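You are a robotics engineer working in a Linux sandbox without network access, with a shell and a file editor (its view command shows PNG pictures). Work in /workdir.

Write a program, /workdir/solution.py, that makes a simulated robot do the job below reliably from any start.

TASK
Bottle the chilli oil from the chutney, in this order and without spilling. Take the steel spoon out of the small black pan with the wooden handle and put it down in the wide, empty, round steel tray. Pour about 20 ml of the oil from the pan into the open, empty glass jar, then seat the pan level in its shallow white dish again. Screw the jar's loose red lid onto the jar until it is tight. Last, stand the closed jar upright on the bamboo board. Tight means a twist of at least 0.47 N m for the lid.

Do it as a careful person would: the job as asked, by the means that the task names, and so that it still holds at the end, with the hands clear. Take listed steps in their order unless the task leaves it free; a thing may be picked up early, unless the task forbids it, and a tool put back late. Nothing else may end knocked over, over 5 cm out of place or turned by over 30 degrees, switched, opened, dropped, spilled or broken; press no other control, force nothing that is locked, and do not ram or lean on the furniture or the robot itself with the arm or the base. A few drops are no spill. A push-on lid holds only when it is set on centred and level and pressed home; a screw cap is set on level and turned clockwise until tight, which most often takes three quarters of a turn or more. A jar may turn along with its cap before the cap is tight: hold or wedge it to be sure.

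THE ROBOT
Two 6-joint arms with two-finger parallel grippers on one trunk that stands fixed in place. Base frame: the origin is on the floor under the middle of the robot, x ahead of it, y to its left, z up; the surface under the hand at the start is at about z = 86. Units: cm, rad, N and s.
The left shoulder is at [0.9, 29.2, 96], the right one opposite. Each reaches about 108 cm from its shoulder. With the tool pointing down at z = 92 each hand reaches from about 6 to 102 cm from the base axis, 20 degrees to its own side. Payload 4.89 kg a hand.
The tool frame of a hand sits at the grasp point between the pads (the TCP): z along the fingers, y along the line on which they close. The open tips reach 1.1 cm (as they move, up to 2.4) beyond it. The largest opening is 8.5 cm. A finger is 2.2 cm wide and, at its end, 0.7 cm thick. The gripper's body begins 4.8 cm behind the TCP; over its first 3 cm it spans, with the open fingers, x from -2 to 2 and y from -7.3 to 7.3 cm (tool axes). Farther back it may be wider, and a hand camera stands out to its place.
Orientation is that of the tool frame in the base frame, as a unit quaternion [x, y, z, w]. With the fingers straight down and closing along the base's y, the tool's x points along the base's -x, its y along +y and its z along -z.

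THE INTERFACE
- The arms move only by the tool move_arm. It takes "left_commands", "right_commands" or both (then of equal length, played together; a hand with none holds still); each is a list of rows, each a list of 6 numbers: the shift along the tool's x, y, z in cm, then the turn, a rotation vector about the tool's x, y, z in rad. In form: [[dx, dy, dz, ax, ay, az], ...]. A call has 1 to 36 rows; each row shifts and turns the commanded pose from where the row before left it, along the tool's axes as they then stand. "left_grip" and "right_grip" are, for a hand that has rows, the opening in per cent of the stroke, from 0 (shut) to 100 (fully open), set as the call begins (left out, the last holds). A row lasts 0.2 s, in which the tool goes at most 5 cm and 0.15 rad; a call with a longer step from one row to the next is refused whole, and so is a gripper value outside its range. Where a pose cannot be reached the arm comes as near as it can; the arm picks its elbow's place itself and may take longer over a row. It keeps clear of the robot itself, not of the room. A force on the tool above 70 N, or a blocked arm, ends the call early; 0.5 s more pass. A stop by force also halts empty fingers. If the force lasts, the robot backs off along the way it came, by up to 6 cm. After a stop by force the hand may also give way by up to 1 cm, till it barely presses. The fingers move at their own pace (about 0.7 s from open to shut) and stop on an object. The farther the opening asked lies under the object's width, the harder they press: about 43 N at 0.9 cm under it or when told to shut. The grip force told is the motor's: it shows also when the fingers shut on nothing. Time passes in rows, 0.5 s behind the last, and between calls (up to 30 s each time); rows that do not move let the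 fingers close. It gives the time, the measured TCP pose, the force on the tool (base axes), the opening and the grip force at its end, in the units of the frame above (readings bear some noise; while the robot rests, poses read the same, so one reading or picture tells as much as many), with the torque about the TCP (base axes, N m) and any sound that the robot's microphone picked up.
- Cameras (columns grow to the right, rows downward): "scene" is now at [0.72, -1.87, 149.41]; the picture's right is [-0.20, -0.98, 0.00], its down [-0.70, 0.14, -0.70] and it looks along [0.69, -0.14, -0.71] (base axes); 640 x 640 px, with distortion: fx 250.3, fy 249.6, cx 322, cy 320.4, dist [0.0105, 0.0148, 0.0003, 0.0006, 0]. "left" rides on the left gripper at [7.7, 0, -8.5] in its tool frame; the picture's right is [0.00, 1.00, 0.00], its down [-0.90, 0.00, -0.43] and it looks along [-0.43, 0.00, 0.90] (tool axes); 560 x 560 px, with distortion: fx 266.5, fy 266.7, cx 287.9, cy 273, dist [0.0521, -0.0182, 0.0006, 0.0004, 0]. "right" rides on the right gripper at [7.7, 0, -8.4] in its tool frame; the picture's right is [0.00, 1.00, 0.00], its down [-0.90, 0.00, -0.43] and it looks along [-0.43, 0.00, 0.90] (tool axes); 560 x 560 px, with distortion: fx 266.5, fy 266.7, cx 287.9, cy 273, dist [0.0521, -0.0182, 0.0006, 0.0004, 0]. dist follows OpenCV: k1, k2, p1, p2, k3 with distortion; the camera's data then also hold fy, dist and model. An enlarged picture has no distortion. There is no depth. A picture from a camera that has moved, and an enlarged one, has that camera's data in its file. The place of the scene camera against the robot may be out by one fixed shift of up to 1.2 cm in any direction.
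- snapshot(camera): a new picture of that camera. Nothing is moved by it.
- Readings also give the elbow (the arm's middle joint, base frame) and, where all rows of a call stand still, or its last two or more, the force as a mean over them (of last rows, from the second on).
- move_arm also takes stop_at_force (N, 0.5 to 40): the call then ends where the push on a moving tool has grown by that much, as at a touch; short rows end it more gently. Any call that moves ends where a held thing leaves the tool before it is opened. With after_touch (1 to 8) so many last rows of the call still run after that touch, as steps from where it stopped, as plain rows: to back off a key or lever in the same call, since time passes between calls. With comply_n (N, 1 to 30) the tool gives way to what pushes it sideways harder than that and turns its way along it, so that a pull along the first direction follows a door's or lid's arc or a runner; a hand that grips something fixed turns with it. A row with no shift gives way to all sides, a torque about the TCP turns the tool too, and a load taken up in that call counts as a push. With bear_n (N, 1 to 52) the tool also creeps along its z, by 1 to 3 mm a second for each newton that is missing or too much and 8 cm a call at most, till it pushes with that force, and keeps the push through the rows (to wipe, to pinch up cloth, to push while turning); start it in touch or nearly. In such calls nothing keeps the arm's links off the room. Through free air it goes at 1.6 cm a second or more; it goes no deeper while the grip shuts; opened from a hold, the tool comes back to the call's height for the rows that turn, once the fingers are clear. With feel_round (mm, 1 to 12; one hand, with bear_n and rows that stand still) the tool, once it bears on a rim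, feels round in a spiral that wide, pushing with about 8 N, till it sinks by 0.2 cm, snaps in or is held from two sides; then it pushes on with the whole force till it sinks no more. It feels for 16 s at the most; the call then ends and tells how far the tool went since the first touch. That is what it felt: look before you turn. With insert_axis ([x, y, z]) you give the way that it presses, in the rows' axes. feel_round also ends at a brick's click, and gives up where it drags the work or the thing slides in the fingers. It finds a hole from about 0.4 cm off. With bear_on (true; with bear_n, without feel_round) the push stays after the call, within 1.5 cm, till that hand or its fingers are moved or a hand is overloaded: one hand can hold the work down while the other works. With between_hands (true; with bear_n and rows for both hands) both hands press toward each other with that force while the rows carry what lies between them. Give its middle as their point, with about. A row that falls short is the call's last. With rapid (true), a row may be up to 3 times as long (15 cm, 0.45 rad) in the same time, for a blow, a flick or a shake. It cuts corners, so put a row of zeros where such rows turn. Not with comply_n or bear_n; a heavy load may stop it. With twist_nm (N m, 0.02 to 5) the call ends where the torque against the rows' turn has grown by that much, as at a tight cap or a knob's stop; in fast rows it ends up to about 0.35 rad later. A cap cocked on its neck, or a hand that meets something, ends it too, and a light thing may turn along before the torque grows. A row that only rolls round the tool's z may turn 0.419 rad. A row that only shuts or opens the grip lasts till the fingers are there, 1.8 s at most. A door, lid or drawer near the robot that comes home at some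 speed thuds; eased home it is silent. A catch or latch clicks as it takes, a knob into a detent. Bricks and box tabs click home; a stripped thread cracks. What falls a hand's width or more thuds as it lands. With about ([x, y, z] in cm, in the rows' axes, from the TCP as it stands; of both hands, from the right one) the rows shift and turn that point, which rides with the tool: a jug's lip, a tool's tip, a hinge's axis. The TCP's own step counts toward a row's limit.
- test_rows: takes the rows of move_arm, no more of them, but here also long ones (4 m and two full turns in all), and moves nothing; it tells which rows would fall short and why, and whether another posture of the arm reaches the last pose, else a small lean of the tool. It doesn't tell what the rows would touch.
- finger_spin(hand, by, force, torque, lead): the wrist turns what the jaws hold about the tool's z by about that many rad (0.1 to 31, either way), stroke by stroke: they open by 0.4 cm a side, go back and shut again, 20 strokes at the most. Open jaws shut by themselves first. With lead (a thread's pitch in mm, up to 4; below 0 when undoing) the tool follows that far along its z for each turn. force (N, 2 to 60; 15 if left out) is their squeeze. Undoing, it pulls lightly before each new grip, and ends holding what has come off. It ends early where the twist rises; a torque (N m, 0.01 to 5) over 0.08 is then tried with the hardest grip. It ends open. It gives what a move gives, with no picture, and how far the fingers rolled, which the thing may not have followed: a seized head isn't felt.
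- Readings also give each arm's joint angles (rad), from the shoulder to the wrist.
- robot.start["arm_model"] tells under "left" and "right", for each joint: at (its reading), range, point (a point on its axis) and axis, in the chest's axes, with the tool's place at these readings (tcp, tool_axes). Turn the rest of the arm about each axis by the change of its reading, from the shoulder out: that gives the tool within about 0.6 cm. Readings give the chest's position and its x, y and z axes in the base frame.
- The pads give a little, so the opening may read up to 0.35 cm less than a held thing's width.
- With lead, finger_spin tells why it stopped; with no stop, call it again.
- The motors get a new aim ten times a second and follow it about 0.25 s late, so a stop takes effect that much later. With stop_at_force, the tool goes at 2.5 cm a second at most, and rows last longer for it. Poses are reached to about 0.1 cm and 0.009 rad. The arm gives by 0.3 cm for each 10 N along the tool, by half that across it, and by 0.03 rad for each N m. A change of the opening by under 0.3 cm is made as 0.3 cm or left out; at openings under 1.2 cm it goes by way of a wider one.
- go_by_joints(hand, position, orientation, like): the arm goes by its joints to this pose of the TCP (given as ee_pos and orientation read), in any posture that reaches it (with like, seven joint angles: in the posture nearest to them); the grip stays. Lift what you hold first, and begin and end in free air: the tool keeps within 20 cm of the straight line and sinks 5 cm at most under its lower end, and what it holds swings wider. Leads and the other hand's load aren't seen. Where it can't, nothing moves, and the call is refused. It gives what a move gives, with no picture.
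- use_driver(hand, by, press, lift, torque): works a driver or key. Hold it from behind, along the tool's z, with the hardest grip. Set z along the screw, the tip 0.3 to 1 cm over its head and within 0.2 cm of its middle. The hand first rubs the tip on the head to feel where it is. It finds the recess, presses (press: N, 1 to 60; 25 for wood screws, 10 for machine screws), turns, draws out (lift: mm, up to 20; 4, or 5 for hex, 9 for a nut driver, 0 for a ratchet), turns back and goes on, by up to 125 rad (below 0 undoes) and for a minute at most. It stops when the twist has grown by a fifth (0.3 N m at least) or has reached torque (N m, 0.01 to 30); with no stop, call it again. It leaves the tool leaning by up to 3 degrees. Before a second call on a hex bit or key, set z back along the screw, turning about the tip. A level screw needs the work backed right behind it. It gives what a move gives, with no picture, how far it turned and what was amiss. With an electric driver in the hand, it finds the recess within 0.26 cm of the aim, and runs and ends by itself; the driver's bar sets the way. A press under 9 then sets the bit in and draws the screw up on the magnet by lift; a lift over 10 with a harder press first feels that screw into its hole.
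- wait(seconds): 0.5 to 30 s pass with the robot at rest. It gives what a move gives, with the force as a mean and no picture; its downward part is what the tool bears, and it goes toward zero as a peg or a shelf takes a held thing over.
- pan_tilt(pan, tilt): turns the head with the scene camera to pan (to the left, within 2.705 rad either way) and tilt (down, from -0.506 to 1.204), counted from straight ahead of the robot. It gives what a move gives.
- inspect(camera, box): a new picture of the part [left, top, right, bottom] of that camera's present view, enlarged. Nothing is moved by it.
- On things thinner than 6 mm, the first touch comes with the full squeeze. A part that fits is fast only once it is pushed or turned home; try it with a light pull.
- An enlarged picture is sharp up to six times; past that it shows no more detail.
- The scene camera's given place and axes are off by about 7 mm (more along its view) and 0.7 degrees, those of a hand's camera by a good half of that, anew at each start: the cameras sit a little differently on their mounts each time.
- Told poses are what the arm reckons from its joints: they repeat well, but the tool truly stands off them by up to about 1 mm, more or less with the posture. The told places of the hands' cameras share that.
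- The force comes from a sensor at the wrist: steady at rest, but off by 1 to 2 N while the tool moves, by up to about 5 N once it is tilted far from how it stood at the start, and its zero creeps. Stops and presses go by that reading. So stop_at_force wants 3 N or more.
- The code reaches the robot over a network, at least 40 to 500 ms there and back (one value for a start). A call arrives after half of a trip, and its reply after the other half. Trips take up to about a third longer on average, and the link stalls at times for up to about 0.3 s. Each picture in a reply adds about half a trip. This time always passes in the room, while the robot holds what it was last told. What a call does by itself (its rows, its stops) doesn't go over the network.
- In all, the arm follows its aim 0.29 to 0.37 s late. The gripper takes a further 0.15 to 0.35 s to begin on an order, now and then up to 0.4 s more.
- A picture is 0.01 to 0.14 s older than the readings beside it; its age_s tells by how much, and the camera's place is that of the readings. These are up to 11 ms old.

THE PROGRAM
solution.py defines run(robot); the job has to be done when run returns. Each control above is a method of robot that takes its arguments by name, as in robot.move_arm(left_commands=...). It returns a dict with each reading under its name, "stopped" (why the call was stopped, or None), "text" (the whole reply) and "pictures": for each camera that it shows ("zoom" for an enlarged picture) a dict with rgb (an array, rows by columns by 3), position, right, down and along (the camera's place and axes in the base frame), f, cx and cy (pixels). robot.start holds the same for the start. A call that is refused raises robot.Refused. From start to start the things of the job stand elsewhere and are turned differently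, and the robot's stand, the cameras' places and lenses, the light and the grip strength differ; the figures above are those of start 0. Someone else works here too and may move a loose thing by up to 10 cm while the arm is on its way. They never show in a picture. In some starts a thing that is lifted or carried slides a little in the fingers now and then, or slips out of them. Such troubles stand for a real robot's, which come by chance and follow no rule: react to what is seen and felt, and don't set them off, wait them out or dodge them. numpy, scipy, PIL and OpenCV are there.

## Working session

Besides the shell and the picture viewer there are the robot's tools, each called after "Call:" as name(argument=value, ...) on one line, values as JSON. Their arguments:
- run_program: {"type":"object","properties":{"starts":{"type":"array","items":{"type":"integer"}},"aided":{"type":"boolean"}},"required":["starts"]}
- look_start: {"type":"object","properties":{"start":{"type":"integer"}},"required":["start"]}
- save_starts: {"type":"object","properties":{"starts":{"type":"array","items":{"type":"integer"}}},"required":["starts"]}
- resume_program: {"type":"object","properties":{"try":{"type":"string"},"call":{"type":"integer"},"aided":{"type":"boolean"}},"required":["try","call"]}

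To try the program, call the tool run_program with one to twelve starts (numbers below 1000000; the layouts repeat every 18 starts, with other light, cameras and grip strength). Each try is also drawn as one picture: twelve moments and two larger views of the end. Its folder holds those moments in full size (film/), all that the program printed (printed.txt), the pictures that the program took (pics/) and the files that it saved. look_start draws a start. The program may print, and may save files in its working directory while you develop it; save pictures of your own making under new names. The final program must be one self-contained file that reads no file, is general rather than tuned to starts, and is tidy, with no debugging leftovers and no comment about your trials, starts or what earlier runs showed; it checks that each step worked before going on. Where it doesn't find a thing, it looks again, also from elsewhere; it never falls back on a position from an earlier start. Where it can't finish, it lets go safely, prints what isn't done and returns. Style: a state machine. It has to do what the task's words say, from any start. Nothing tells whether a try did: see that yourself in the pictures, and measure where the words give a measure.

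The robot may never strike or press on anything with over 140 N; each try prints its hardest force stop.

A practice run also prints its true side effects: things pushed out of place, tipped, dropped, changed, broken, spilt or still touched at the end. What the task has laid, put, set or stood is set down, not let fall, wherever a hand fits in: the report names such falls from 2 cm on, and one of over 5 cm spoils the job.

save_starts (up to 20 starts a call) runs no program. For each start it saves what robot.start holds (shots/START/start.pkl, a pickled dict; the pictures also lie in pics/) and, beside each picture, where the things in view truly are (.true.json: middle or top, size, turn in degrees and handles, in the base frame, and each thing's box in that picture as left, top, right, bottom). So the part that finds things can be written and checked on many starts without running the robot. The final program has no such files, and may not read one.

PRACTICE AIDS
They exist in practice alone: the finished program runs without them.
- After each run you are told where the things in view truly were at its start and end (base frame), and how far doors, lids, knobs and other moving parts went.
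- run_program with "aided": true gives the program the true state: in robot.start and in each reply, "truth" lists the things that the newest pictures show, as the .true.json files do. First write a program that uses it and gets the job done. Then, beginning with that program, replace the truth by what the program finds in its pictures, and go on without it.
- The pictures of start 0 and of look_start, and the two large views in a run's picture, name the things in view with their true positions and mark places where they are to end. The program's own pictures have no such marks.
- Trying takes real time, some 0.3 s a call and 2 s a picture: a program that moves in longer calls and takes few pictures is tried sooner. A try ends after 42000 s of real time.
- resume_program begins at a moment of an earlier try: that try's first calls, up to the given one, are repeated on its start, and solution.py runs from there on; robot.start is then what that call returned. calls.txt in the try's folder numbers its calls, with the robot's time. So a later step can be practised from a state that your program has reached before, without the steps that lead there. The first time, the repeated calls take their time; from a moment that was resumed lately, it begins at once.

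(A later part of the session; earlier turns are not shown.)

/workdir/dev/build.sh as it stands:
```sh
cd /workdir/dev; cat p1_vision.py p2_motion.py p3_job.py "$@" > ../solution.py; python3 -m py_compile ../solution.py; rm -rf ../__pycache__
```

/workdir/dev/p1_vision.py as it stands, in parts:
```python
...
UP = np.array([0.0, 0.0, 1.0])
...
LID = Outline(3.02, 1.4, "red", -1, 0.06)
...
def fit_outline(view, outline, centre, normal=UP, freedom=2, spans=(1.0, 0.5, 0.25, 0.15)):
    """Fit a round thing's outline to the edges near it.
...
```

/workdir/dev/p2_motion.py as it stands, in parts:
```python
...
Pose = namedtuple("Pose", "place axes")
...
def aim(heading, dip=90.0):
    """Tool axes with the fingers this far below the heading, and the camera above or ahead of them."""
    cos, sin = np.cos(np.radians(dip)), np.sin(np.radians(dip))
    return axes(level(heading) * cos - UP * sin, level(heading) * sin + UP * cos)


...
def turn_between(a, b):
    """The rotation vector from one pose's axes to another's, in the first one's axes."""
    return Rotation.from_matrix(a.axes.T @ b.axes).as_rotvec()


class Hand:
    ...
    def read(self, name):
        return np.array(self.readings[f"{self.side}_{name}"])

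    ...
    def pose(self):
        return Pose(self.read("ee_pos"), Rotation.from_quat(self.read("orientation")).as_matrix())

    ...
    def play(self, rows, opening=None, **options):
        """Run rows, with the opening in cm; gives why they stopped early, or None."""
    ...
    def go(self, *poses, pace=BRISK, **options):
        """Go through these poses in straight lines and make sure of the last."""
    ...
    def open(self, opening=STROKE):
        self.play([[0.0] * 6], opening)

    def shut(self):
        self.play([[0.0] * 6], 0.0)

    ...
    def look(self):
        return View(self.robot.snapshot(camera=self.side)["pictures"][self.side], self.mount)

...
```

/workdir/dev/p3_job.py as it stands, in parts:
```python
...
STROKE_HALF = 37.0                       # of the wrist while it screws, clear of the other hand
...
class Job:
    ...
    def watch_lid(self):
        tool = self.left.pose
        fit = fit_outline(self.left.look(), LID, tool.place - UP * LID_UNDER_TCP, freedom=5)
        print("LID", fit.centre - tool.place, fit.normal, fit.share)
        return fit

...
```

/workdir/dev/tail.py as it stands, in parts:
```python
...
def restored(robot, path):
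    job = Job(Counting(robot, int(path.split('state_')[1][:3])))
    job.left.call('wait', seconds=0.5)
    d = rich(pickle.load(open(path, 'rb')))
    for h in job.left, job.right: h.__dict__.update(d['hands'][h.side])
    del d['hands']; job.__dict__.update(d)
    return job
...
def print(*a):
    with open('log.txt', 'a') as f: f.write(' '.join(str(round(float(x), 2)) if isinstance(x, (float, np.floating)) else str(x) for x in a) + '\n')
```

```bash
cd /workdir/dev; cat p3_job.py
```

```text
# ---------------------------------------------------------------- the job

Kind = namedtuple("Kind", "find outline height")
KINDS = {"jar": Kind(find_jar, RING, RING_TOP),
         "lid": Kind(find_lid, LID, COUNTER + LID_HEIGHT),
         "pan": Kind(find_pan, PAN, PAN_RIM),
         "dish": Kind(find_dish, DISH, DISH_RIM),
         "tray": Kind(find_tray, None, TRAY_RIM)}

SPOON_PROFILE = [(3.5, -2.0, 0.35), (6.5, 0.1, 0.45), (9.2, 1.85, 0.7), (11.3, 2.9, 0.7)]
SPOON_GRIP, SPOON_RISE = 9.2, 1.85       # from the middle of the pan's rim
HANDLE_GRIP, HANDLE_DIP = 12.7, 39.0     # held so, the handle's tail bears on the palm
LID_UNDER_TCP = 0.45
STROKE_HALF = 37.0                       # of the wrist while it screws, clear of the other hand

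# The right arm works from above on the spoon, then turns its wrist over to work from the front.
FROM_ABOVE = Pose(np.array([45.0, -32.0, 118.0]), aim(200))
FROM_FRONT = Pose(np.array([55.0, -32.0, 112.0]), aim(20, HANDLE_DIP))
FRONT_JOINTS = np.radians([-19, -4, 0, 101, -40, -61, -27])

STEPS = ["the spoon is in the tray", "the oil is in the jar", "the pan is back in its dish",
         "the lid is tight", "the jar is on the board"]


class Job:
    """The state machine. Each state is a method that gives the name of the next."""

    def __init__(self, robot):
        self.robot = robot
        readings = dict(robot.start)
        self.left = Hand(robot, "left", readings, Pose(np.array([36.0, 40.0, 118.0]), aim(120)))
        self.right = Hand(robot, "right", readings, FROM_ABOVE)
        self.places = {}          # the middle of each thing's top, as last seen
        self.done = set()
        self.handle = None        # the azimuth in which the pan's handle points
        self.spoon = None         # the same for the spoon
        self.pan_in_hand = None   # the pan's pose in the right tool's axes
        self.seat = None          # the pan's pose in its dish
        self.heading = None       # of the right hand at the jar
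        self.stand = None         # the jar's place on the board
        self.tilt = 24.0          # the most that the pan has been tilted
        self.oil = 0.0

    def run(self, state="survey"):
        visits = Counter()
        while state != "end":
            visits[state] += 1
            if visits[state] > 5:
                self.give_up()
                break
            print(f"{self.left.readings['t']:5.0f} s  {state}")
            try:
                state = self.step(state)
            except (Trouble, self.robot.Refused) as trouble:
                print(f"         trouble: {trouble}")
                self.recover(trouble)
        missing = [step for step in STEPS if step not in self.done]
        print("Not done: " + "; ".join(missing) if missing else "The job is done.")

    def step(self, state):
        return getattr(self, state)()

    def recover(self, trouble):
        if isinstance(trouble, Lost):
            self.search(trouble.name)

    def give_up(self):
        pass

    # ------------------------------------------------------------ finding things

    def search(self, *names):
        """Find things anywhere on the counter with the head's camera, the hands out of its way."""
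        for hand in self.left, self.right:
            hand.withdraw()
        for pan in 0.0, 0.5, -0.5:
            self.robot.pan_tilt(pan=pan, tilt=0.8)
            view = View(self.robot.snapshot(camera="scene")["pictures"]["scene"])
            found = {name: KINDS[name].find(view, np.array([55, 0, KINDS[name].height]), 52) for name in names}
            self.places.update({name: place for name, place in found.items() if place is not None})
            names = [name for name in names if found[name] is None]
            if not names:
                return
        raise Trouble(f"found no {' and no '.join(names)}")

    def spot(self, view, name):
        """Find a thing near its last place; gives how far from there it is."""
        kind, last = KINDS[name], self.places[name]
        place = kind.find(view, last, 14)
        if place is None:
            raise Lost(name)
        if kind.outline:
            place, _, share = fit_outline(view, kind.outline, place)
            print("SPOT", name, place, share)
            if share < 0.3:
                raise Lost(name)
        self.places[name] = place
        return apart(place, last)

    def close_in(self, hand, name, hover, **options):
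        """Go to hover(place) till a look from there shows the thing at that place; gives the view."""
        for _ in range(4):
            hand.travel(hover(self.places[name]), **options)
            view = hand.look()
            if self.spot(view, name) < 1.5:
                return view
        raise Trouble(f"the {name} does not stay put")

    def gap_to_pan(self, points):
        """How far these points are from the seated pan and its handle, seen from above."""
        off = (points - self.places["pan"]) * [1, 1, 0]
        along = np.clip(off @ level(self.handle), 0, HANDLE_END)
        return np.minimum(np.linalg.norm(off, axis=-1) - PAN_RADIUS,
                          np.linalg.norm(off - along[..., None] * level(self.handle), axis=-1) - HANDLE_RADIUS)

    def survey(self):
        self.search("pan", "jar", "lid", "tray")
        print(self.places)
        return "calibrate_left"

    def calibrate(self, hand, middle):
        """Learn how the camera sits on its mount by circling the jar."""
        self.close_in(hand, "jar", lambda jar: Pose(jar + UP * 20, aim(middle)))
        sightings = []
        for azimuth, height in (middle, 20), (middle - 90, 9), (middle, 9), (middle + 90, 9):
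            hand.go(Pose(self.places["jar"] + UP * height, aim(azimuth)))
            view = hand.look()
            self.spot(view, "jar")
            close = hand.magnify(view, self.places["jar"], 5.0)
            fit = fit_outline(close, RING, self.places["jar"], freedom=3)
            print("CAL", fit)
            sightings.append((View(close.picture), fit.centre))
        hand.go(Pose(self.places["jar"] + UP * 15, aim(middle)))
        mount, misfit = solve_mount(sightings)
        print("MOUNT", mount[:3], np.degrees(mount[3:]), misfit)
        if misfit > 0.25:
            raise Trouble("the jar moved while it was looked at")
        hand.mount = mount

    def calibrate_left(self):
        self.calibrate(self.left, 120)
        self.left.withdraw()
        return "calibrate_right"

    def calibrate_right(self):
        self.calibrate(self.right, 205)
        return "take_spoon"

    # ------------------------------------------------------------ the spoon

    def measure_pan(self, view):
        """Update the seated pan's rim and the way its handle points."""
        self.places["pan"] = fit_outline(view, PAN, self.places["pan"], freedom=3, spans=(0.5, 0.25, 0.15)).centre
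        handle = find_handle(view, self.places["pan"])
        print("PAN", self.places["pan"])
        if handle is None:
            raise Trouble("the pan's handle is not in sight")
        self.handle = handle

    def spoon_grip(self, view):
        """The pose in which the jaws take the leaning spoon by the edges of its handle."""
        pan = self.places["pan"]
        azimuths = self.handle + np.arange(25, 335, 1.0)
        self.spoon, offset, contrast = find_spoke(view, pan, SPOON_PROFILE, azimuths, np.arange(-2, 2.1, 0.2))
        print("SPOON", self.spoon, offset, contrast)
        if contrast < 0.5:
            raise Trouble("the spoon is not in sight")
        point = pan + level(self.spoon) * SPOON_GRIP + level(self.spoon + 90) * offset + UP * SPOON_RISE
        square = aim(self.spoon + 180, 90 - SPOON_SLOPE)
        outward = -np.sign(level(self.spoon + 90) @ (point - RIGHT_BASE))
        for lean in 0, 3, 6, 12:
            tool = turn(square[:, 0], lean * outward) @ square
            grip = Pose(point - tool[:, 2] * 1.5, tool)
            if self.right.can_go(shifted(grip, -7.5 * tool[:, 2]), grip, raised(grip, 8)):
                return grip
        raise Trouble("the spoon is out of reach")

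    def take_spoon(self):
        hand = self.right
        view = self.close_in(hand, "pan", lambda pan: Pose(pan + [-10, -4, 15], aim(200, 100)), opening=3.8)
        self.measure_pan(view)
        grip = self.spoon_grip(view)
        hand.travel(shifted(grip, -7 * grip.axes[:, 2]))
        view = hand.look()
        if self.spot(view, "pan") > 1.0:
            return "take_spoon"
        grip = self.spoon_grip(view)
        hand.go(shifted(grip, -4.5 * grip.axes[:, 2]), pace=STEADY)
        hand.go(grip, pace=GENTLE, stop_at_force=6)
        hand.open(0.9)
        print("WIDTH", hand.read("width"), hand.read("grasp_force"))
        hand.go(raised(grip, 7), pace=GENTLE)
        if not hand.holds(0.6, 2.0):
            raise Trouble("the spoon is not in the hand")
        return "lay_spoon"

    def lay_spoon(self):
        hand = self.right
        tool = aim(self.spoon + 180, 88)

        def over(height):
            return lambda tray: Pose(tray + level(self.spoon) * 4.7 + UP * height, tool)

        self.close_in(hand, "tray", over(13), pace=STEADY)
        hand.go(over(4)(self.places["tray"]), pace=STEADY)
        if self.spot(hand.look(), "tray") > 1.0:
            return "lay_spoon"
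        if not hand.lower(4.5, 4):
            raise Trouble("the spoon did not meet the tray")
        print("LAID", hand.pose.place, hand.read("width"))
        hand.open(3.0)
        hand.go(shifted(hand.pose, UP * 14 - level(self.spoon) * 3))
        hand.look()
        self.done.add(STEPS[0])
        return "turn_wrist"

    def turn_wrist(self):
        hand = self.right
        hand.withdraw()
        stopped = hand.call("go_by_joints", hand="right", position=FROM_FRONT.place.tolist(),
                            orientation=Rotation.from_matrix(FROM_FRONT.axes).as_quat().tolist(),
                            like=FRONT_JOINTS.tolist())
        if stopped:
            raise Trouble(f"the right hand stopped: {stopped}")
        hand.rest = FROM_FRONT
        return "take_pan"

    # ------------------------------------------------------------ the pan

    def handle_grip(self, pan):
        tool = aim(self.handle + 180, HANDLE_DIP)
        return Pose(pan + level(self.handle) * HANDLE_GRIP - UP * HANDLE_DROP + tool[:, 2] * 1.0, tool)

    @property
    def pan(self):
        """The held pan's pose: the middle of its rim, x away from the handle, z out of the bowl."""
        tool = self.right.pose
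        return Pose(tool.place + tool.axes @ self.pan_in_hand.place, tool.axes @ self.pan_in_hand.axes)

    def tool_for(self, pan):
        tool = pan.axes @ self.pan_in_hand.axes.T
        return Pose(pan.place - tool @ self.pan_in_hand.place, tool)

    def note_pan(self, centre, normal):
        tool = self.right.pose
        self.pan_in_hand = Pose((centre - tool.place) @ tool.axes, tool.axes.T @ axes(normal, tool.axes[:, 2]))

    def watch_pan(self):
        """Measure how the pan lies in the hand; gives the view."""
        view, pan = self.right.look(), self.pan
        fit = fit_outline(view, PAN, pan.place, pan.axes[:, 2], 5, (2.0, 1.0, 0.5, 0.25, 0.15))
        if fit.share < 0.6 or not self.right.holds(1.8, 3.0):
            raise Trouble("the pan is not firm in the hand")
        self.note_pan(fit.centre, fit.normal)
        print("HELD", fit.centre, round(tilt_of(fit.normal), 1), self.pan_in_hand.place, fit.share)
        return view

    def carry_pan(self, *poses, pace=STEADY, **options):
        self.right.go(*[self.tool_for(pose) for pose in poses], pace=pace, **options)

    def take_pan(self):
        hand = self.right
        view = self.close_in(hand, "pan", lambda pan: raised(self.handle_grip(pan), 7), opening=4.7)
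        self.measure_pan(view)
        grip = self.handle_grip(self.places["pan"])
        self.seat = Pose(self.places["pan"], axes(UP, -level(self.handle)))
        self.places["dish"] = at_height(self.seat.place, DISH_RIM)
        hand.go(raised(grip, 5), pace=STEADY)
        hand.go(grip, pace=GENTLE, stop_at_force=8)
        hand.shut()
        self.note_pan(self.seat.place, UP)
        self.watch_pan()
        for height in 1.5, 3.5, 8.0:
            self.carry_pan(raised(self.seat, height), pace=GENTLE)
            self.watch_pan()
        return "watch_jar"

    def side_view(self, jar, azimuth):
        """The left hand's pose with its camera low beside the jar."""
        tool = aim(azimuth, 130)
        return Pose(at_height(jar, COUNTER + 6.5) + level(azimuth) * 21 - tool @ LENS, tool)

    def watch_jar(self):
        hand = self.left
        self.close_in(hand, "jar", lambda jar: Pose(jar + level(90) * 6 + UP * 13, aim(90, 105)))
        jar = self.places["jar"]
        for azimuth in 80, 60, 100, 40, 120:
            pose = self.side_view(jar, azimuth)
            if apart(jar + level(azimuth) * 6, self.places["lid"]) > 6 and hand.can_go(*hand.way_to(pose)):
                hand.go(at_least(pose, CLEAR), raised(pose, 4))
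                hand.go(pose, pace=GENTLE, stop_at_force=6)
                self.heading = azimuth_of(jar - RIGHT_BASE) + 5
                return "pour"
        raise Trouble("there is no view of the jar from the side")

    def tipped(self, tilt):
        """The pan's pose at this tilt, its lip a little past the jar's middle and its belly just clear."""
        pan = turn(level(self.heading), -tilt) @ axes(UP, level(self.heading))
        belly = (PAN_BELLY @ [np.cos(np.radians(tilt)), -np.sin(np.radians(tilt))]).max()
        height = JAR_MOUTH + max(belly, 0.3) + 0.5 + 0.04 * max(35 - tilt, 0)
        lip = at_height(self.places["jar"], height) + level(self.heading + 90) * 0.7
        return Pose(lip - pan[:, 1] * (PAN_RADIUS + 0.1), pan)

    def tip_to(self, tilt, pace):
        now = tilt_of(self.pan.axes[:, 2])
        tilts = np.linspace(now, tilt, int(abs(tilt - now) / 6) + 2)[1:]
        self.carry_pan(*[self.tipped(t) for t in tilts], pace=pace)

    def jar_stays(self):
        """Whether the right camera still shows the jar under the pan."""
        fit = fit_outline(self.watch_pan(), RING, self.places["jar"], spans=(0.6, 0.3, 0.15))
        print("RING", fit.centre, fit.share)
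        if fit.share < 0.35 or apart(fit.centre, self.places["jar"]) > 0.8:
            return False
        self.places["jar"] = fit.centre
        return True

    def gauge_oil(self, side):
        jar = self.places["jar"]
        self.oil = oil_in_jar(self.left.magnify(side, at_height(jar, OIL_FLOOR + 1), 4.5), jar)
        print("OIL", self.left.readings["t"], round(tilt_of(self.pan.axes[:, 2]), 1), round(self.oil, 1))

    def pour(self):
        side = self.left.look()
        self.carry_pan(at_least(self.pan, self.tipped(0).place[2]), self.tipped(0))
        if not self.jar_stays():
            return "watch_jar"
        self.tip_to(self.tilt, STEADY)
        while self.oil < OIL_WANTED and self.tilt < 85:
            if not self.jar_stays():
                self.tip_to(0, STEADY)
                return "watch_jar"
            self.tilt += np.clip((OIL_WANTED + 1 - self.oil) / 4.5, 0.8, 3.0 if self.oil else 3.5)
            self.tip_to(self.tilt, GENTLE)
            for _ in range(4):
                before = self.oil
                self.left.call("wait", seconds=1.5)
                self.gauge_oil(side)
                if self.oil < before + 0.8 or self.oil >= OIL_WANTED:
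                    break
        self.tip_to(self.tilt - 15, STEADY)
        self.left.call("wait", seconds=3)
        self.gauge_oil(side)
        self.left.magnify(side, self.places["jar"], 6)
        self.tip_to(0, STEADY)
        self.gauge_oil(side)
        self.watch_pan()
        self.done.add(STEPS[1])
        self.left.withdraw()
        return "seat_pan"

    def seat_pan(self):
        self.carry_pan(at_least(self.pan, self.seat.place[2] + 8), raised(self.seat, 8))
        dish = fit_outline(self.watch_pan(), DISH, self.places["dish"], spans=(0.8, 0.4, 0.2))
        print("DISH", dish.centre - self.places["dish"], dish.share)
        if dish.share < 0.15 or apart(dish.centre, self.places["dish"]) > 0.7:
            return "find_dish"
        self.carry_pan(raised(self.seat, 2.5), pace=GENTLE)
        self.watch_pan()
        self.carry_pan(raised(self.seat, -0.1), pace=CREEP, stop_at_force=9)
        print("FORCE", self.right.read("force"))
        self.right.open(4.7)
        self.right.go(raised(self.right.pose, 7), pace=STEADY)
        fit = fit_outline(self.right.look(), PAN, self.seat.place, freedom=5)
        print("SEATED", fit.centre - self.seat.place, tilt_of(fit.normal), fit.share)
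        self.done.add(STEPS[2])
        return "choose_stand"

    def find_dish(self):
        self.right.withdraw()
        self.close_in(self.left, "dish", lambda dish: Pose(dish + level(150) * 9 + UP * 15, aim(150, 105)))
        self.left.withdraw()
        self.seat = Pose(at_height(self.places["dish"], self.seat.place[2]), self.seat.axes)
        self.places["pan"] = self.seat.place
        return "seat_pan"

    # ------------------------------------------------------------ the lid

    def choose_stand(self):
        self.left.travel(Pose(self.places["pan"] + [-10, 16, 20], aim(140)))
        self.stand = find_stand(self.left.look(), at_height(self.places["pan"], BOARD_TOP), self.gap_to_pan)
        print("STAND", self.stand)
        if self.stand is None:
            raise Trouble("no free spot on the board is in sight")
        self.left.withdraw()
        return "hold_jar"

    def jar_grip(self, jar):
        return Pose(at_height(jar, COUNTER + 4.35) - level(self.heading) * 0.4, aim(self.heading, 19))

    def hold_jar(self):
        hand = self.right
        self.heading = azimuth_of(self.places["jar"] - RIGHT_BASE)
        self.close_in(hand, "jar", lambda jar: shifted(self.jar_grip(jar), UP * 12 - level(self.heading) * 4), opening=STROKE)
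        grip = self.jar_grip(self.places["jar"])
        hand.go(shifted(grip, UP * 7 - level(self.heading) * 3), pace=STEADY)
        if self.spot(hand.look(), "jar") > 1.0:
            return "hold_jar"
        grip = self.jar_grip(self.places["jar"])
        hand.go(shifted(grip, UP * 6 - level(self.heading) * 2), grip, pace=GENTLE, stop_at_force=5)
        hand.shut()
        if not hand.holds(6.6, 7.4):
            raise Trouble("the jar is not in the hand")
        self.spot(hand.look(), "jar")
        return "take_lid"

    def take_lid(self):
        hand, tool = self.left, aim(self.heading + STROKE_HALF)
        self.close_in(hand, "jar", lambda jar: Pose(jar + UP * 12, tool), opening=STROKE)
        self.close_in(hand, "lid", lambda lid: Pose(lid + UP * 13, tool))
        hand.go(Pose(self.places["lid"] + UP * 3.5, tool))
        if self.spot(hand.look(), "lid") > 1.0:
            return "take_lid"
        grip = Pose(self.places["lid"] + UP * LID_UNDER_TCP, tool)
        hand.go(grip, pace=GENTLE, stop_at_force=6)
        hand.shut()
        hand.go(raised(grip, 2.5), pace=GENTLE)
        if not hand.holds(5.7, 6.4):
            raise Trouble("the lid is not in the hand")
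        return "set_lid"

    def watch_lid(self):
        tool = self.left.pose
        fit = fit_outline(self.left.look(), LID, tool.place - UP * LID_UNDER_TCP, freedom=5)
        print("LID", fit.centre - tool.place, fit.normal, fit.share)
        return fit

    def set_lid(self):
        hand, tool = self.left, self.left.pose.axes
        self.watch_lid()
        mouth = at_height(self.places["jar"], JAR_MOUTH + LID_HEIGHT)
        hand.go(at_least(hand.pose, mouth[2] + 4), Pose(mouth + UP * 4, tool), pace=STEADY)
        fit = self.watch_lid()
        hand.go(shifted(hand.pose, mouth + UP * 0.8 - fit.centre), pace=GENTLE)
        fit = self.watch_lid()
        print("RIGHT SEES", fit_outline(self.right.look(), LID, fit.centre, freedom=5), mouth)
        under = hand.pose.place[2] - fit.centre[2]
        hand.go(shifted(hand.pose, mouth + UP * 0.6 - fit.centre), pace=GENTLE)
        touched = hand.lower(2.5, 5)
        print("SET", touched, hand.pose.place - UP * under - mouth, hand.read("force"))
        return "screw_lid"

    def screw_lid(self):
        hand, turned = self.left, 0.0
        while turned < 900:
            start = hand.pose
            stopped = hand.play([[0, 0, 0, 0, 0, 0.1]] * 13, bear_n=6, twist_nm=TWIST_USED)
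            turned += np.degrees(turn_between(start, hand.pose)[2])
            print("TURN", round(turned), hand.pose.place, hand.read("force"), hand.read("ft_torque"), self.right.read("ft_torque"), stopped)
            if stopped:
                break
            hand.open(7.3)
            hand.go(Pose(at_height(self.places["jar"], start.place[2] - 0.07), aim(self.heading + STROKE_HALF)))
            hand.shut()
        self.watch_lid()
        self.done.add(STEPS[3])
        return "carry_jar"

    def carry_jar(self):
        hand = self.left
        self.right.open()
        self.right.go(shifted(self.right.pose, UP * 2 - level(self.heading) * 8), pace=STEADY)
        self.right.withdraw()
        start = hand.pose
        lift = BOARD_TOP + 1.2 - COUNTER
        hand.go(raised(start, lift), pace=GENTLE)
        jar = self.places["jar"]
        vias = (jar + self.stand) / 2 + np.arange(0, 25, 2.0)[:, None, None] * level(np.arange(0, 360, 30))
        shares = np.linspace(0, 1, 20)[:, None]
        for via in vias.reshape(-1, 3):
            way = np.r_[jar + shares * (via - jar), via + shares * (self.stand - via)]
            if self.gap_to_pan(way).min() > min(JAR_RADIUS + 3, self.gap_to_pan(jar) - 0.1):
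                break
        hand.go(*[Pose(at_height(point, start.place[2] + lift), start.axes) for point in (via, self.stand)], pace=STEADY)
        touched = hand.lower(2.5, 4)
        print("STOOD", touched, hand.pose.place - start.place)
        hand.open()
        hand.go(raised(hand.pose, 10))
        print("FINAL", fit_outline(hand.look(), LID, at_height(self.stand, BOARD_TOP + 9.15), freedom=3))
        hand.withdraw()
        self.done.add(STEPS[4])
        return "end"


def run(robot):
    np.set_printoptions(precision=2, suppress=True, linewidth=200)
    Job(robot).run()
```

```bash
cd /workdir/dev; ls ../runs; cat lay.py | head -30; python3 lay.py 2>&1 | head -40; nproc
```

```text
002_start0
003_start0
004_start0
005_start0
006_start0
007_start0
008_start0
009_start0
010_start0
011_start0
012_start1
012_start13
012_start5
012_start9
import json,pickle,numpy as np
np.set_printoptions(precision=1,suppress=True)
def truth(s):
    T={}
    for c in ('scene','left','right'):
        try:
            for t in json.load(open(f'/workdir/shots/{s}/pics/000_{c}.true.json'))['things']: T[t['name']]=t
        except FileNotFoundError: pass
    return T
if __name__=='__main__':
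  for s in range(18):
    T=truth(s); d=pickle.load(open(f'/workdir/shots/{s}/start.pkl','rb'))
    dish=np.array(T['dish']['top']); h=np.array(T['tempering pan']['handles'][0]); v=dish-h
    sp=np.array(T['steel spoon']['centre'])-dish
    print(s,'dish',dish[:2],'head %.0f'%np.degrees(np.arctan2(v[1],v[0])),'spoon',sp[:2],T['steel spoon']['yaw'],'jar',T['chutney jar']['centre'][:2],T['chutney jar']['yaw'],'lid',T['lid']['centre'][:2],'tray',T['spice tin lid']['centre'][:2],'board',T['bamboo board']['centre'][:2],T['bamboo board']['yaw'],'L',np.array(d['left_ee_pos']),'R',np.array(d['right_ee_pos']),np.array(d['head pan, tilt']))
0 dish [82.4  0.3] head 28 spoon [ 0.3 -5.4] -84.0 jar [56.8, -6.7] -156.0 lid [52.0, 22.0] tray [49.8, -32.7] board [81.3, 3.5] -94.0 L [ 35.3  15.9 128.5] R [ 41.5 -23.  127. ] [-0.2  0.8]
1 dish [87.4  5.4] head 29 spoon [ 0.3 -5.4] -84.0 jar [59.5, 4.8] 25.0 lid [57.0, 27.0] tray [52.7, -18.6] board [86.3, 8.5] -94.0 L [ 50.   25.2 120.7] R [ 36.  -14.4 127.3] [-0.1  0.7]
2 dish [82.4  0.3] head 28 spoon [ 0.3 -5.4] -84.0 jar [56.1, -10.1] 21.0 lid [52.0, 22.0] tray [45.6, -28.0] board [81.3, 3.5] -94.0 L [ 36.3  13.7 128.3] R [ 41.4 -23.1 128.1] [-0.2  0.7]
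3 dish [82.4 -4.6] head 29 spoon [ 0.3 -5.4] -84.0 jar [49.6, -2.9] 134.0 lid [52.0, 17.0] tray [46.2, -32.8] board [81.3, -1.5] -94.0 L [ 45.6  12.9 121.6] R [ 35.6 -15.3 128.8] [-0.2  0.8]
4 dish [82.4  0.3] head 28 spoon [ 0.3 -5.4] -84.0 jar [39.3, 4.6] -72.0 lid [52.0, 22.0] tray [53.0, -35.3] board [81.3, 3.5] -94.0 L [ 44.8  15.8 124. ] R [ 43.2 -19.6 127.3] [-0.2  0.7]
5 dish [82.4  0.3] head 28 spoon [ 0.3 -5.4] -84.0 jar [40.7, 18.1] 110.0 lid [52.0, 22.0] tray [46.3, -28.5] board [81.3, 3.5] -94.0 L [ 50.3  24.8 119.5] R [ 43.2 -19.5 125.8] [-0.2  0.8]
6 dish [87.4  5.3] head 28 spoon [ 0.3 -5.4] -84.0 jar [61.3, 7.3] -66.0 lid [57.0, 27.0] tray [51.4, -31.6] board [86.3, 8.5] -94.0 L [ 52.2  20.5 118.9] R [ 37.2 -11.1 127.7] [-0.1  0.7]
7 dish [77.4  0.3] head 28 spoon [ 0.3 -5.3] -84.0 jar [34.1, 3.0] -87.0 lid [47.0, 22.0] tray [41.0, -16.4] board [76.3, 3.5] -94.0 L [ 50.5  24.2 123.6] R [ 43.  -20.1 124.9] [0.1 1. ]
8 dish [82.4  0.4] head 29 spoon [ 0.3 -5.4] -84.0 jar [48.7, -9.3] 92.0 lid [52.0, 22.0] tray [48.7, -27.9] board [81.3, 3.5] -94.0 L [ 43.7  18.2 125. ] R [ 34.9 -17.  128.8] [-0.1  0.8]
9 dish [77.4  0.4] head 29 spoon [ 0.3 -5.4] -84.0 jar [34.2, 16.1] 77.0 lid [47.0, 22.0] tray [45.0, -41.4] board [76.3, 3.5] -94.0 L [ 42.2  21.7 125.5] R [ 45.3 -14.2 119.5] [-0.3  0.8]
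10 dish [82.4  0.4] head 29 spoon [ 0.3 -5.4] -84.0 jar [53.4, -2.9] -28.0 lid [52.0, 22.0] tray [49.9, -39.0] board [81.3, 3.5] -94.0 L [ 52.3  20.2 118.7] R [ 35.9 -14.9 128.5] [-0.3  0.9]
11 dish [87.4  0.3] head 28 spoon [ 0.3 -5.4] -84.0 jar [43.8, 9.6] -144.0 lid [57.0, 22.0] tray [47.7, -13.0] board [86.3, 3.5] -94.0 L [ 49.1  27.1 122.7] R [ 45.2 -14.5 123. ] [-0.2  0.9]
12 dish [77.4  5.3] head 28 spoon [ 0.3 -5.3] -84.0 jar [36.6, 13.4] -116.0 lid [47.0, 27.0] tray [40.0, -32.6] board [76.3, 8.5] -94.0 L [ 48.6  27.9 122.2] R [ 46.3 -10.2 120.2] [-0.2  0.8]
13 dish [77.4 -4.6] head 29 spoon [ 0.3 -5.4] -84.0 jar [45.6, -4.5] 136.0 lid [47.0, 17.0] tray [47.1, -47.5] board [76.3, -1.5] -94.0 L [ 36.5  13.3 128.2] R [ 35.4 -15.8 127.4] [-0.3  0.7]
14 dish [87.4  5.4] head 29 spoon [ 0.3 -5.4] -84.0 jar [54.0, 9.2] -100.0 lid [57.0, 27.0] tray [48.5, -11.6] board [86.3, 8.5] -94.0 L [ 42.1  21.9 125.5] R [ 45.9 -12.2 120.2] [0.1 0.8]
15 dish [82.4  0.4] head 29 spoon [ 0.3 -5.4] -84.0 jar [53.2, -8.0] 145.0 lid [52.0, 22.0] tray [46.0, -33.8] board [81.3, 3.5] -94.0 L [ 43.3  19.4 125.4] R [ 44.2 -17.2 121.6] [-0.2  0.8]
16 dish [77.4  5.3] head 28 spoon [ 0.3 -5.3] -84.0 jar [39.6, -1.5] 85.0 lid [47.0, 27.0] tray [43.8, -20.0] board [76.3, 8.5] -94.0 L [ 41.1  23.6 127.6] R [ 43.  -19.9 127. ] [0.  0.9]
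17 dish [82.4  0.3] head 28 spoon [ 0.3 -5.4] -84.0 jar [50.2, -7.5] 114.0 lid [52.0, 22.0] tray [43.0, -29.1] board [81.3, 3.5] -94.0 L [ 53.   18.4 119.9] R [ 41.4 -23.1 128.1] [-0.2  0.9]
2
```

```bash
cd /workdir/runs; for r in 012_start13 012_start9; do echo == $r; grep -v -E '^(CAL|HELD|RING|SPOT|\{|OIL.* 0.0$)' $r/log.txt | cut -c1-260; done; ls 012_start13
```

```text
== 012_start13
    0 s  survey
    5 s  calibrate_left
MOUNT [ 0.11  0.09 -0.28] [-0.04 -0.28 -0.16] 0.05
   30 s  calibrate_right
MOUNT [ 0.11 -0.07 -0.46] [ 0.09  0.02 -0.01] 0.04
   48 s  take_spoon
HANDLE 207.25 0.32 0.8
PAN [77.1  -4.96 93.9 ]
SPOON 278.25 -0.4 1.45
SPOON 275.25 -0.2 2.46
WIDTH 1.6 20.4
   TEXT 52 ['t: 63.0', "right joints allow a turn about the tool's z of: [1.571, -4.538]", 'stopped in row 5 (right hand): the held thing left the tool; the commanded pose is now the measured one']
         trouble: the right hand stopped: stopped in row 5 (right hand): the held thing left the tool; the commanded pose is now the measured one
   63 s  take_spoon
HANDLE 207.25 0.34 0.83
PAN [77.09 -4.98 93.92]
SPOON 275.25 -0.0 1.39
SPOON 276.25 -0.2 2.54
WIDTH 1.6 20.3
   80 s  lay_spoon
   TEXT 70 ['t: 92.1', "right joints allow a turn about the tool's z of: [2.094, -3.84]", "stopped in row 16 (right hand): the force on the tool changed by as much as was asked; the commanded pose now lies on the row's line, as far along as the tool got"]
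LAID [ 47.31 -51.91  88.79] 1.6
   95 s  turn_wrist
  103 s  take_pan
HANDLE 207.25 0.31 0.83
PAN [77.07 -4.92 93.97]
  116 s  watch_jar
  124 s  pour
OIL 154.8 48.8 8.4
OIL 156.9 48.8 11.8
OIL 159.1 48.8 11.1
OIL 162.4 50.6 14.6
OIL 164.6 50.6 15.3
OIL 167.8 52.1 15.3
OIL 170.9 53.2 19.5
OIL 173.1 53.2 20.2
OIL 178.6 38.4 20.2
OIL 182.2 0.1 19.5
  186 s  seat_pan
DISH [0.39 0.6  0.  ] 0.38
  190 s  find_dish
  202 s  seat_pan
DISH [-0.55  0.48  0.  ] 0.4
  206 s  find_dish
  218 s  seat_pan
DISH [-0.6   0.43  0.  ] 0.44
  221 s  find_dish
  234 s  seat_pan
DISH [-0.42  0.56  0.  ] 0.38
FORCE [-2.8 -2.6 -0.7]
SEATED [-0.03  0.14  0.08] 0.54 1.0
  246 s  choose_stand
STAND [69.41 14.4  87.8 ]
  253 s  hold_jar
  262 s  take_lid
  277 s  set_lid
LID [-0.05 -0.02 -0.52] [0. 0. 1.] 0.99
LID [-0.01  0.01 -0.19] [0.03 0.03 1.  ] 0.97
LID [-0.    0.04 -0.2 ] [0.02 0.06 1.  ] 0.89
RIGHT SEES Fit(centre=array([45.23, -4.32, 97.1 ]), normal=array([0., 0., 1.]), share=np.float64(0.8416666666666667)) [45.5  -4.18 96.3 ]
   TEXT 226 ['t: 286.0', "left joints allow a turn about the tool's z of: [1.92, -4.014]", "stopped in row 10 (left hand): the force on the tool changed by as much as was asked; the commanded pose now lies on the row's line, as far along as the tool got"]
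SET True [ 0.06 -0.05 -0.92] [0.4 1.3 0.2]
  286 s  screw_lid
TURN 75 [45.66 -4.34 95.51] [ 3.7 -2.5  3.5] [-0.03 -0.04  0.07] [-0.03 -0.11  0.03] None
TURN 149 [45.56 -4.26 95.28] [ 5.9 -4.3  5.9] [-0.2  -0.1   0.07] [ 0.06 -0.15  0.13] None
TURN 224 [45.53 -4.16 95.08] [11.6 -7.1  4.2] [-0.16  0.05  0.1 ] [-0.04 -0.39  0.09] None
TURN 297 [45.34 -4.2  95.06] [ 13.1 -12.4   5. ] [-0.48 -0.1   0.66] [-0.07 -0.17 -0.39] None
         trouble: the left hand fell short
  325 s  screw_lid
TURN 74 [45.07 -3.81 93.8 ] [ 6.2 -5.9  5.2] [-0.26 -0.02  0.18] [0.13 0.06 0.04] None
   TEXT 246 ['t: 336.1', "left joints allow a turn about the tool's z of: [1.92, -4.189]", 'stopped in row 3 (left hand): the torque grew by the amount asked; the commanded pose is now the measured one']
TURN 78 [45.47 -3.8  94.47] [1.4 5.5 3.3] [-0.11 -0.07 -0.36] [0.19 0.15 0.49] stopped in row 3 (left hand): the torque grew by the amount asked; the commanded pose is now the measured one
LID [-0.16 -0.49  0.6 ] [0.02 0.11 0.99] 0.93
  336 s  carry_jar
   TEXT 254 ['t: 350.9', "left joints allow a turn about the tool's z of: [1.396, -4.538]", "stopped in row 9 (left hand): the force on the tool changed by as much as was asked; the commanded pose now lies on the row's line, as far along as the tool got"]
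STOOD True [23.9  18.37  1.82]
FINAL Fit(centre=array([69.14, 13.85, 97.15]), normal=array([0., 0., 1.]), share=np.float64(0.85))
The job is done.
== 012_start9
    0 s  survey
    5 s  calibrate_left
MOUNT [ 0.04 -0.02 -0.47] [-0.2  -0.21 -0.11] 0.03
   29 s  calibrate_right
MOUNT [-0.02  0.13  0.12] [-0.01  0.08  0.04] 0.04
   49 s  take_spoon
HANDLE 207.0 0.32 0.83
PAN [77.35  0.04 94.07]
SPOON 276.0 -0.2 1.59
SPOON 275.0 -0.2 2.55
WIDTH 1.56 20.9
   67 s  lay_spoon
   TEXT 58 ['t: 79.3', "right joints allow a turn about the tool's z of: [1.92, -4.014]", "stopped in row 16 (right hand): the force on the tool changed by as much as was asked; the commanded pose now lies on the row's line, as far along as the tool got"]
LAID [ 45.67 -46.24  88.87] 1.53
   82 s  turn_wrist
   91 s  take_pan
HANDLE 207.0 0.28 0.8
PAN [77.42  0.09 94.19]
  105 s  watch_jar
  113 s  pour
OIL 146.6 48.3 9.1
OIL 148.8 48.3 4.0
OIL 152.4 51.5 15.3
OIL 154.6 51.5 16.7
OIL 156.8 51.5 18.1
OIL 159.1 51.5 18.1
OIL 162.4 52.5 19.5
OIL 164.7 52.5 20.9
OIL 170.4 37.5 18.8
OIL 174.3 0.2 18.8
  178 s  seat_pan
DISH [0.47 0.63 0.  ] 0.42
  182 s  find_dish
  195 s  seat_pan
DISH [-0.05  0.61  0.  ] 0.41
FORCE [-3.  -1.2 -0.2]
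SEATED [ 0.03  0.03 -0.02] 0.41 1.0
  208 s  choose_stand
STAND [69.43 19.4  87.8 ]
  215 s  hold_jar
  226 s  take_lid
  239 s  set_lid
LID [ 0.03 -0.04 -0.52] [0.01 0.   1.  ] 0.99
LID [ 0.03  0.06 -0.49] [0.04 0.03 1.  ] 0.96
LID [-0.02  0.04 -0.52] [0.02 0.06 1.  ] 0.86
RIGHT SEES Fit(centre=array([34.21, 16.19, 97.2 ]), normal=array([ 0.  , -0.02,  1.  ]), share=np.float64(0.85)) [34.14 16.22 96.3 ]
   TEXT 191 ['t: 248.2', "left joints allow a turn about the tool's z of: [1.92, -4.014]", "stopped in row 11 (left hand): the force on the tool changed by as much as was asked; the commanded pose now lies on the row's line, as far along as the tool got"]
SET True [ 0.01 -0.03 -0.98] [ 0.5 -0.3  1.4]
  248 s  screw_lid
TURN 74 [34.19 16.12 95.75] [2.4 0.4 4.2] [-0.01 -0.02  0.06] [ 0.05 -0.34 -0.65] None
TURN 149 [34.2  16.18 95.47] [ 2.4 -2.7  6.6] [-0.21  0.03  0.05] [-0.05 -0.22 -0.53] None
TURN 223 [34.16 16.23 95.19] [ 6.5 -1.9  3.2] [-0.19 -0.08  0.07] [-0.14 -0.26 -0.58] None
   TEXT 204 ['t: 281.6', "left joints allow a turn about the tool's z of: [1.396, -4.538]", 'stopped in row 8 (left hand): the torque grew by the amount asked; the commanded pose is now the measured one']
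TURN 260 [34.11 16.3  95.02] [ 0.7  0.4 -0.6] [-0.07 -0.06 -0.44] [-0.02 -0.24 -0.14] stopped in row 8 (left hand): the torque grew by the amount asked; the commanded pose is now the measured one
LID [0.01 0.1  0.03] [0.02 0.12 0.99] 0.92
  282 s  carry_jar
   TEXT 212 ['t: 297.6', "left joints allow a turn about the tool's z of: [1.222, -4.887]", "stopped in row 9 (left hand): the force on the tool changed by as much as was asked; the commanded pose now lies on the row's line, as far along as the tool got"]
STOOD True [35.22  3.04  1.78]
FINAL Fit(centre=array([69.3 , 19.28, 96.98]), normal=array([0., 0., 1.]), share=np.float64(0.8333333333333334))
The job is done.
calls.txt
film
film.png
log.txt
pics
printed.txt
solution.py
state_000_survey.pkl
state_006_calibrate_left.pkl
state_024_calibrate_right.pkl
state_040_take_spoon.pkl
state_052_take_spoon.pkl
state_064_lay_spoon.pkl
state_073_turn_wrist.pkl
state_076_take_pan.pkl
state_089_watch_jar.pkl
state_095_pour.pkl
state_156_seat_pan.pkl
state_158_find_dish.pkl
state_165_seat_pan.pkl
state_167_find_dish.pkl
state_174_seat_pan.pkl
state_176_find_dish.pkl
state_183_seat_pan.pkl
state_191_choose_stand.pkl
state_196_hold_jar.pkl
state_204_take_lid.pkl
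state_218_set_lid.pkl
state_226_screw_lid.pkl
state_241_screw_lid.pkl
state_247_carry_jar.pkl
```

View /workdir/runs/012_start13/film.png

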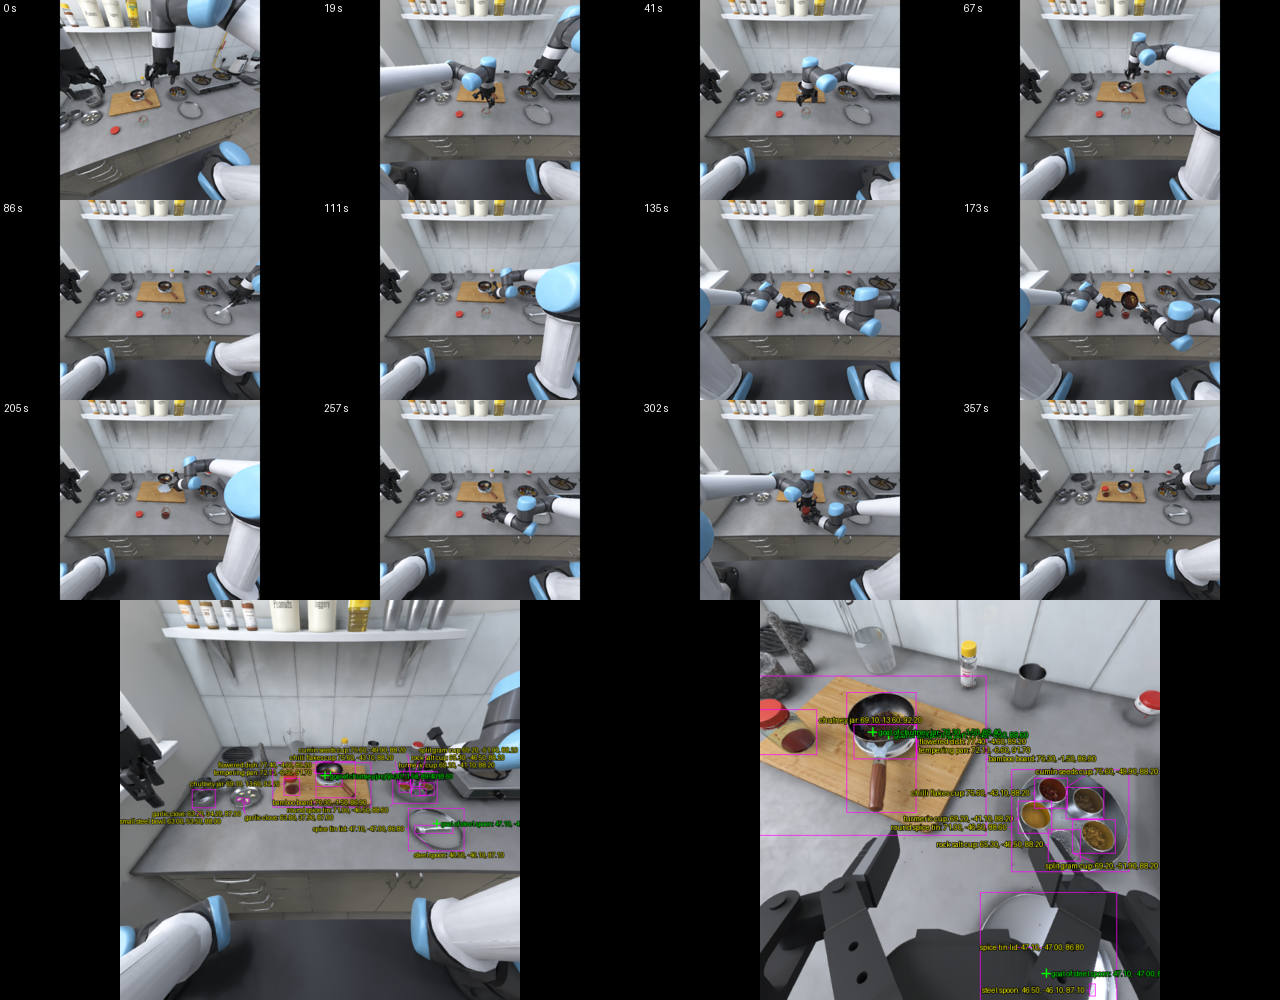

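```bash
cd /workdir/runs; sed -n 218,260p 012_start13/calls.txt | cut -c1-250; cat /workdir/dev/kin.py
```

```text
218 276.8 s move_arm
219 276.8 s snapshot
220 280.8 s move_arm
221 280.8 s snapshot
222 282.3 s move_arm
223 282.4 s snapshot
224 282.5 s snapshot
225 283.5 s move_arm
226 286.0 s move_arm
227 289.3 s move_arm
228 291.2 s move_arm
229 293.8 s move_arm
230 295.7 s move_arm
231 299.0 s move_arm
232 301.6 s move_arm
233 304.2 s move_arm
234 306.1 s move_arm
235 309.4 s move_arm
236 312.1 s move_arm
237 314.8 s move_arm
238 316.8 s move_arm
239 320.1 s move_arm
240 322.8 s move_arm
241 325.4 s move_arm
242 329.5 s move_arm
243 330.4 s move_arm
244 333.2 s move_arm
245 335.1 s move_arm
246 336.1 s move_arm
247 336.2 s snapshot
248 338.4 s move_arm
249 340.1 s move_arm
250 340.1 s test_rows
251 343.2 s move_arm
252 344.6 s move_arm
253 348.5 s move_arm
254 350.9 s move_arm
255 352.1 s move_arm
256 353.4 s move_arm
257 353.5 s snapshot
258 353.6 s test_rows
259 356.9 s move_arm
from base import *
class Arm:
    def __init__(s, start, h):
        m = start['arm_model'][h]; k=[0,1,3,4,5,6]
        s.at=np.array(m['at'])[k]; s.rng=np.array(m['range'])[k]
        c=np.array(start['chest position'])
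        s.pt=np.array(m['point'])[k]+c; s.ax=np.array([unit(a) for a in np.array(m['axis'])[k]])
        s.tcp=np.array(m['tcp'])+c; s.R=Rot.from_matrix(np.array(m['tool_axes']).T).as_matrix()
    def fk(s,q):
        R=np.eye(3); t=np.zeros(3); P=[];A=[]
        for i in range(6):
            P.append(R@s.pt[i]+t); A.append(R@s.ax[i])
            Q=rotv(s.ax[i]*(q[i]-s.at[i])); t=t+R@(s.pt[i]-Q@s.pt[i]); R=R@Q
        return R@s.tcp+t, R@s.R, np.array(P), np.array(A)
    def ik(s,p,R,q,it=30):
        q=np.array(q,float)
        for _ in range(it):
            p0,R0,P,A=s.fk(q)
            e=np.r_[p-p0,20*Rot.from_matrix(R@R0.T).as_rotvec()]
            if np.linalg.norm(e)<0.01: return q,True
            J=np.vstack([np.cross(A,p0-P).T,20*A.T])
            d=np.linalg.solve(J.T@J+0.05*np.eye(6),J.T@e)
            q=q+d*min(1,0.4/np.abs(d).max())
        return q,False
    def all_ik(s,p,R,n=40):
        rng=np.random.default_rng(0); out=[]
        for i in range(n):
            q,ok=s.ik(p,R,rng.uniform(s.rng[:,0],s.rng[:,1]),60)
            if not ok: continue
            mid=s.rng.mean(1); q=(q-mid+np.pi)%(2*np.pi)-np.pi+mid
            if (q<s.rng[:,0]).any() or (q>s.rng[:,1]).any(): continue
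            if not any(np.abs(q-o).max()<0.05 for o in out): out.append(q)
        return out
def tool(head, dip, cam_up):
    """head: azimuth of the fingers (deg); dip below horizontal (deg)"""
    h,d=np.radians(head),np.radians(dip)
    z=np.array([np.cos(h)*np.cos(d),np.sin(h)*np.cos(d),-np.sin(d)])
    x=np.array([np.cos(h)*np.sin(d),np.sin(h)*np.sin(d),np.cos(d)])
    return frame(z,x if cam_up else -x)
st=pickle.load(open('/workdir/shots/0/start.pkl','rb'))
L,Rr=Arm(st,'left'),Arm(st,'right')
def show(a,p,R,label=''):
    print(label,p)
    for q in a.all_ik(np.array(p,float),R):
        _,_,P,A=a.fk(q); print('    q',np.degrees(q).round(),'elbow',P[2].round(),'w1',P[3].round(),'w2',P[4].round())
if __name__=='__main__':
    for a in (L,Rr):
        _,_,P,A=a.fk(np.zeros(6)); print(P,A,a.fk(np.zeros(6))[:2])
    show(Rr,[71,-5.8,93.5],tool(28,45,1),'handle up')
    show(Rr,[71,-5.8,93.5],tool(28,60,0),'handle camback')
    show(Rr,[88.5,-5,96],tool(6,55,1),'spoon')
    show(Rr,[88.5,-5,96],tool(6,55,0),'spoon')
    for hd in (-30,-60,-90,-110):
        show(L,[55,0,90],tool(hd,15,1),f'jar {hd}')
```

```bash
cd /workdir/dev; cat > exp.py <<'EOF'

def run(robot):
    np.set_printoptions(precision=2, suppress=True, linewidth=200)
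    job = restored(robot, glob.glob('/workdir/runs/012_start13/state_226*')[0])
    hand = job.left
    def show(tag):
        print(tag, round(turned,1), hand.pose.place, 'F', hand.read('force'), 'T', hand.read('ft_torque'), 'w', hand.read('width'), '| R', job.right.pose.place, job.right.read('force'), job.right.read('ft_torque'))
    turned = 0.0
    axis = hand.pose.place.copy()
    show('start')
    done = False
    for stroke in range(6):
        n = 0
        while n < 32:
            start = hand.pose
            k = 16 if turned < 200 else 2
            k = min(k, 32 - n); n += k
            hand.play([[0, 0, 0.4 * 0.04 / 6.283, 0, 0, 0.04]] * k)
            turned += np.degrees(turn_between(start, hand.pose)[2])
            show('turn')
            if hand.read('ft_torque')[2] > 0.95:
                done = True; break
        hand.open(7.3); show('open')
        if done: break
        hand.go(Pose(axis - UP * 0.4 * turned / 360, aim(job.heading + STROKE_HALF))); show('back')
        fit = job.watch_lid()
        print('R sees', fit_outline(job.right.look(), LID, fit.centre, freedom=5))
        hand.shut(); show('shut')
    fit = job.watch_lid()
    print('R sees', fit_outline(job.right.look(), LID, fit.centre, freedom=5))
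EOF
sh build.sh tail.py exp.py
```

```text
(no output)
```

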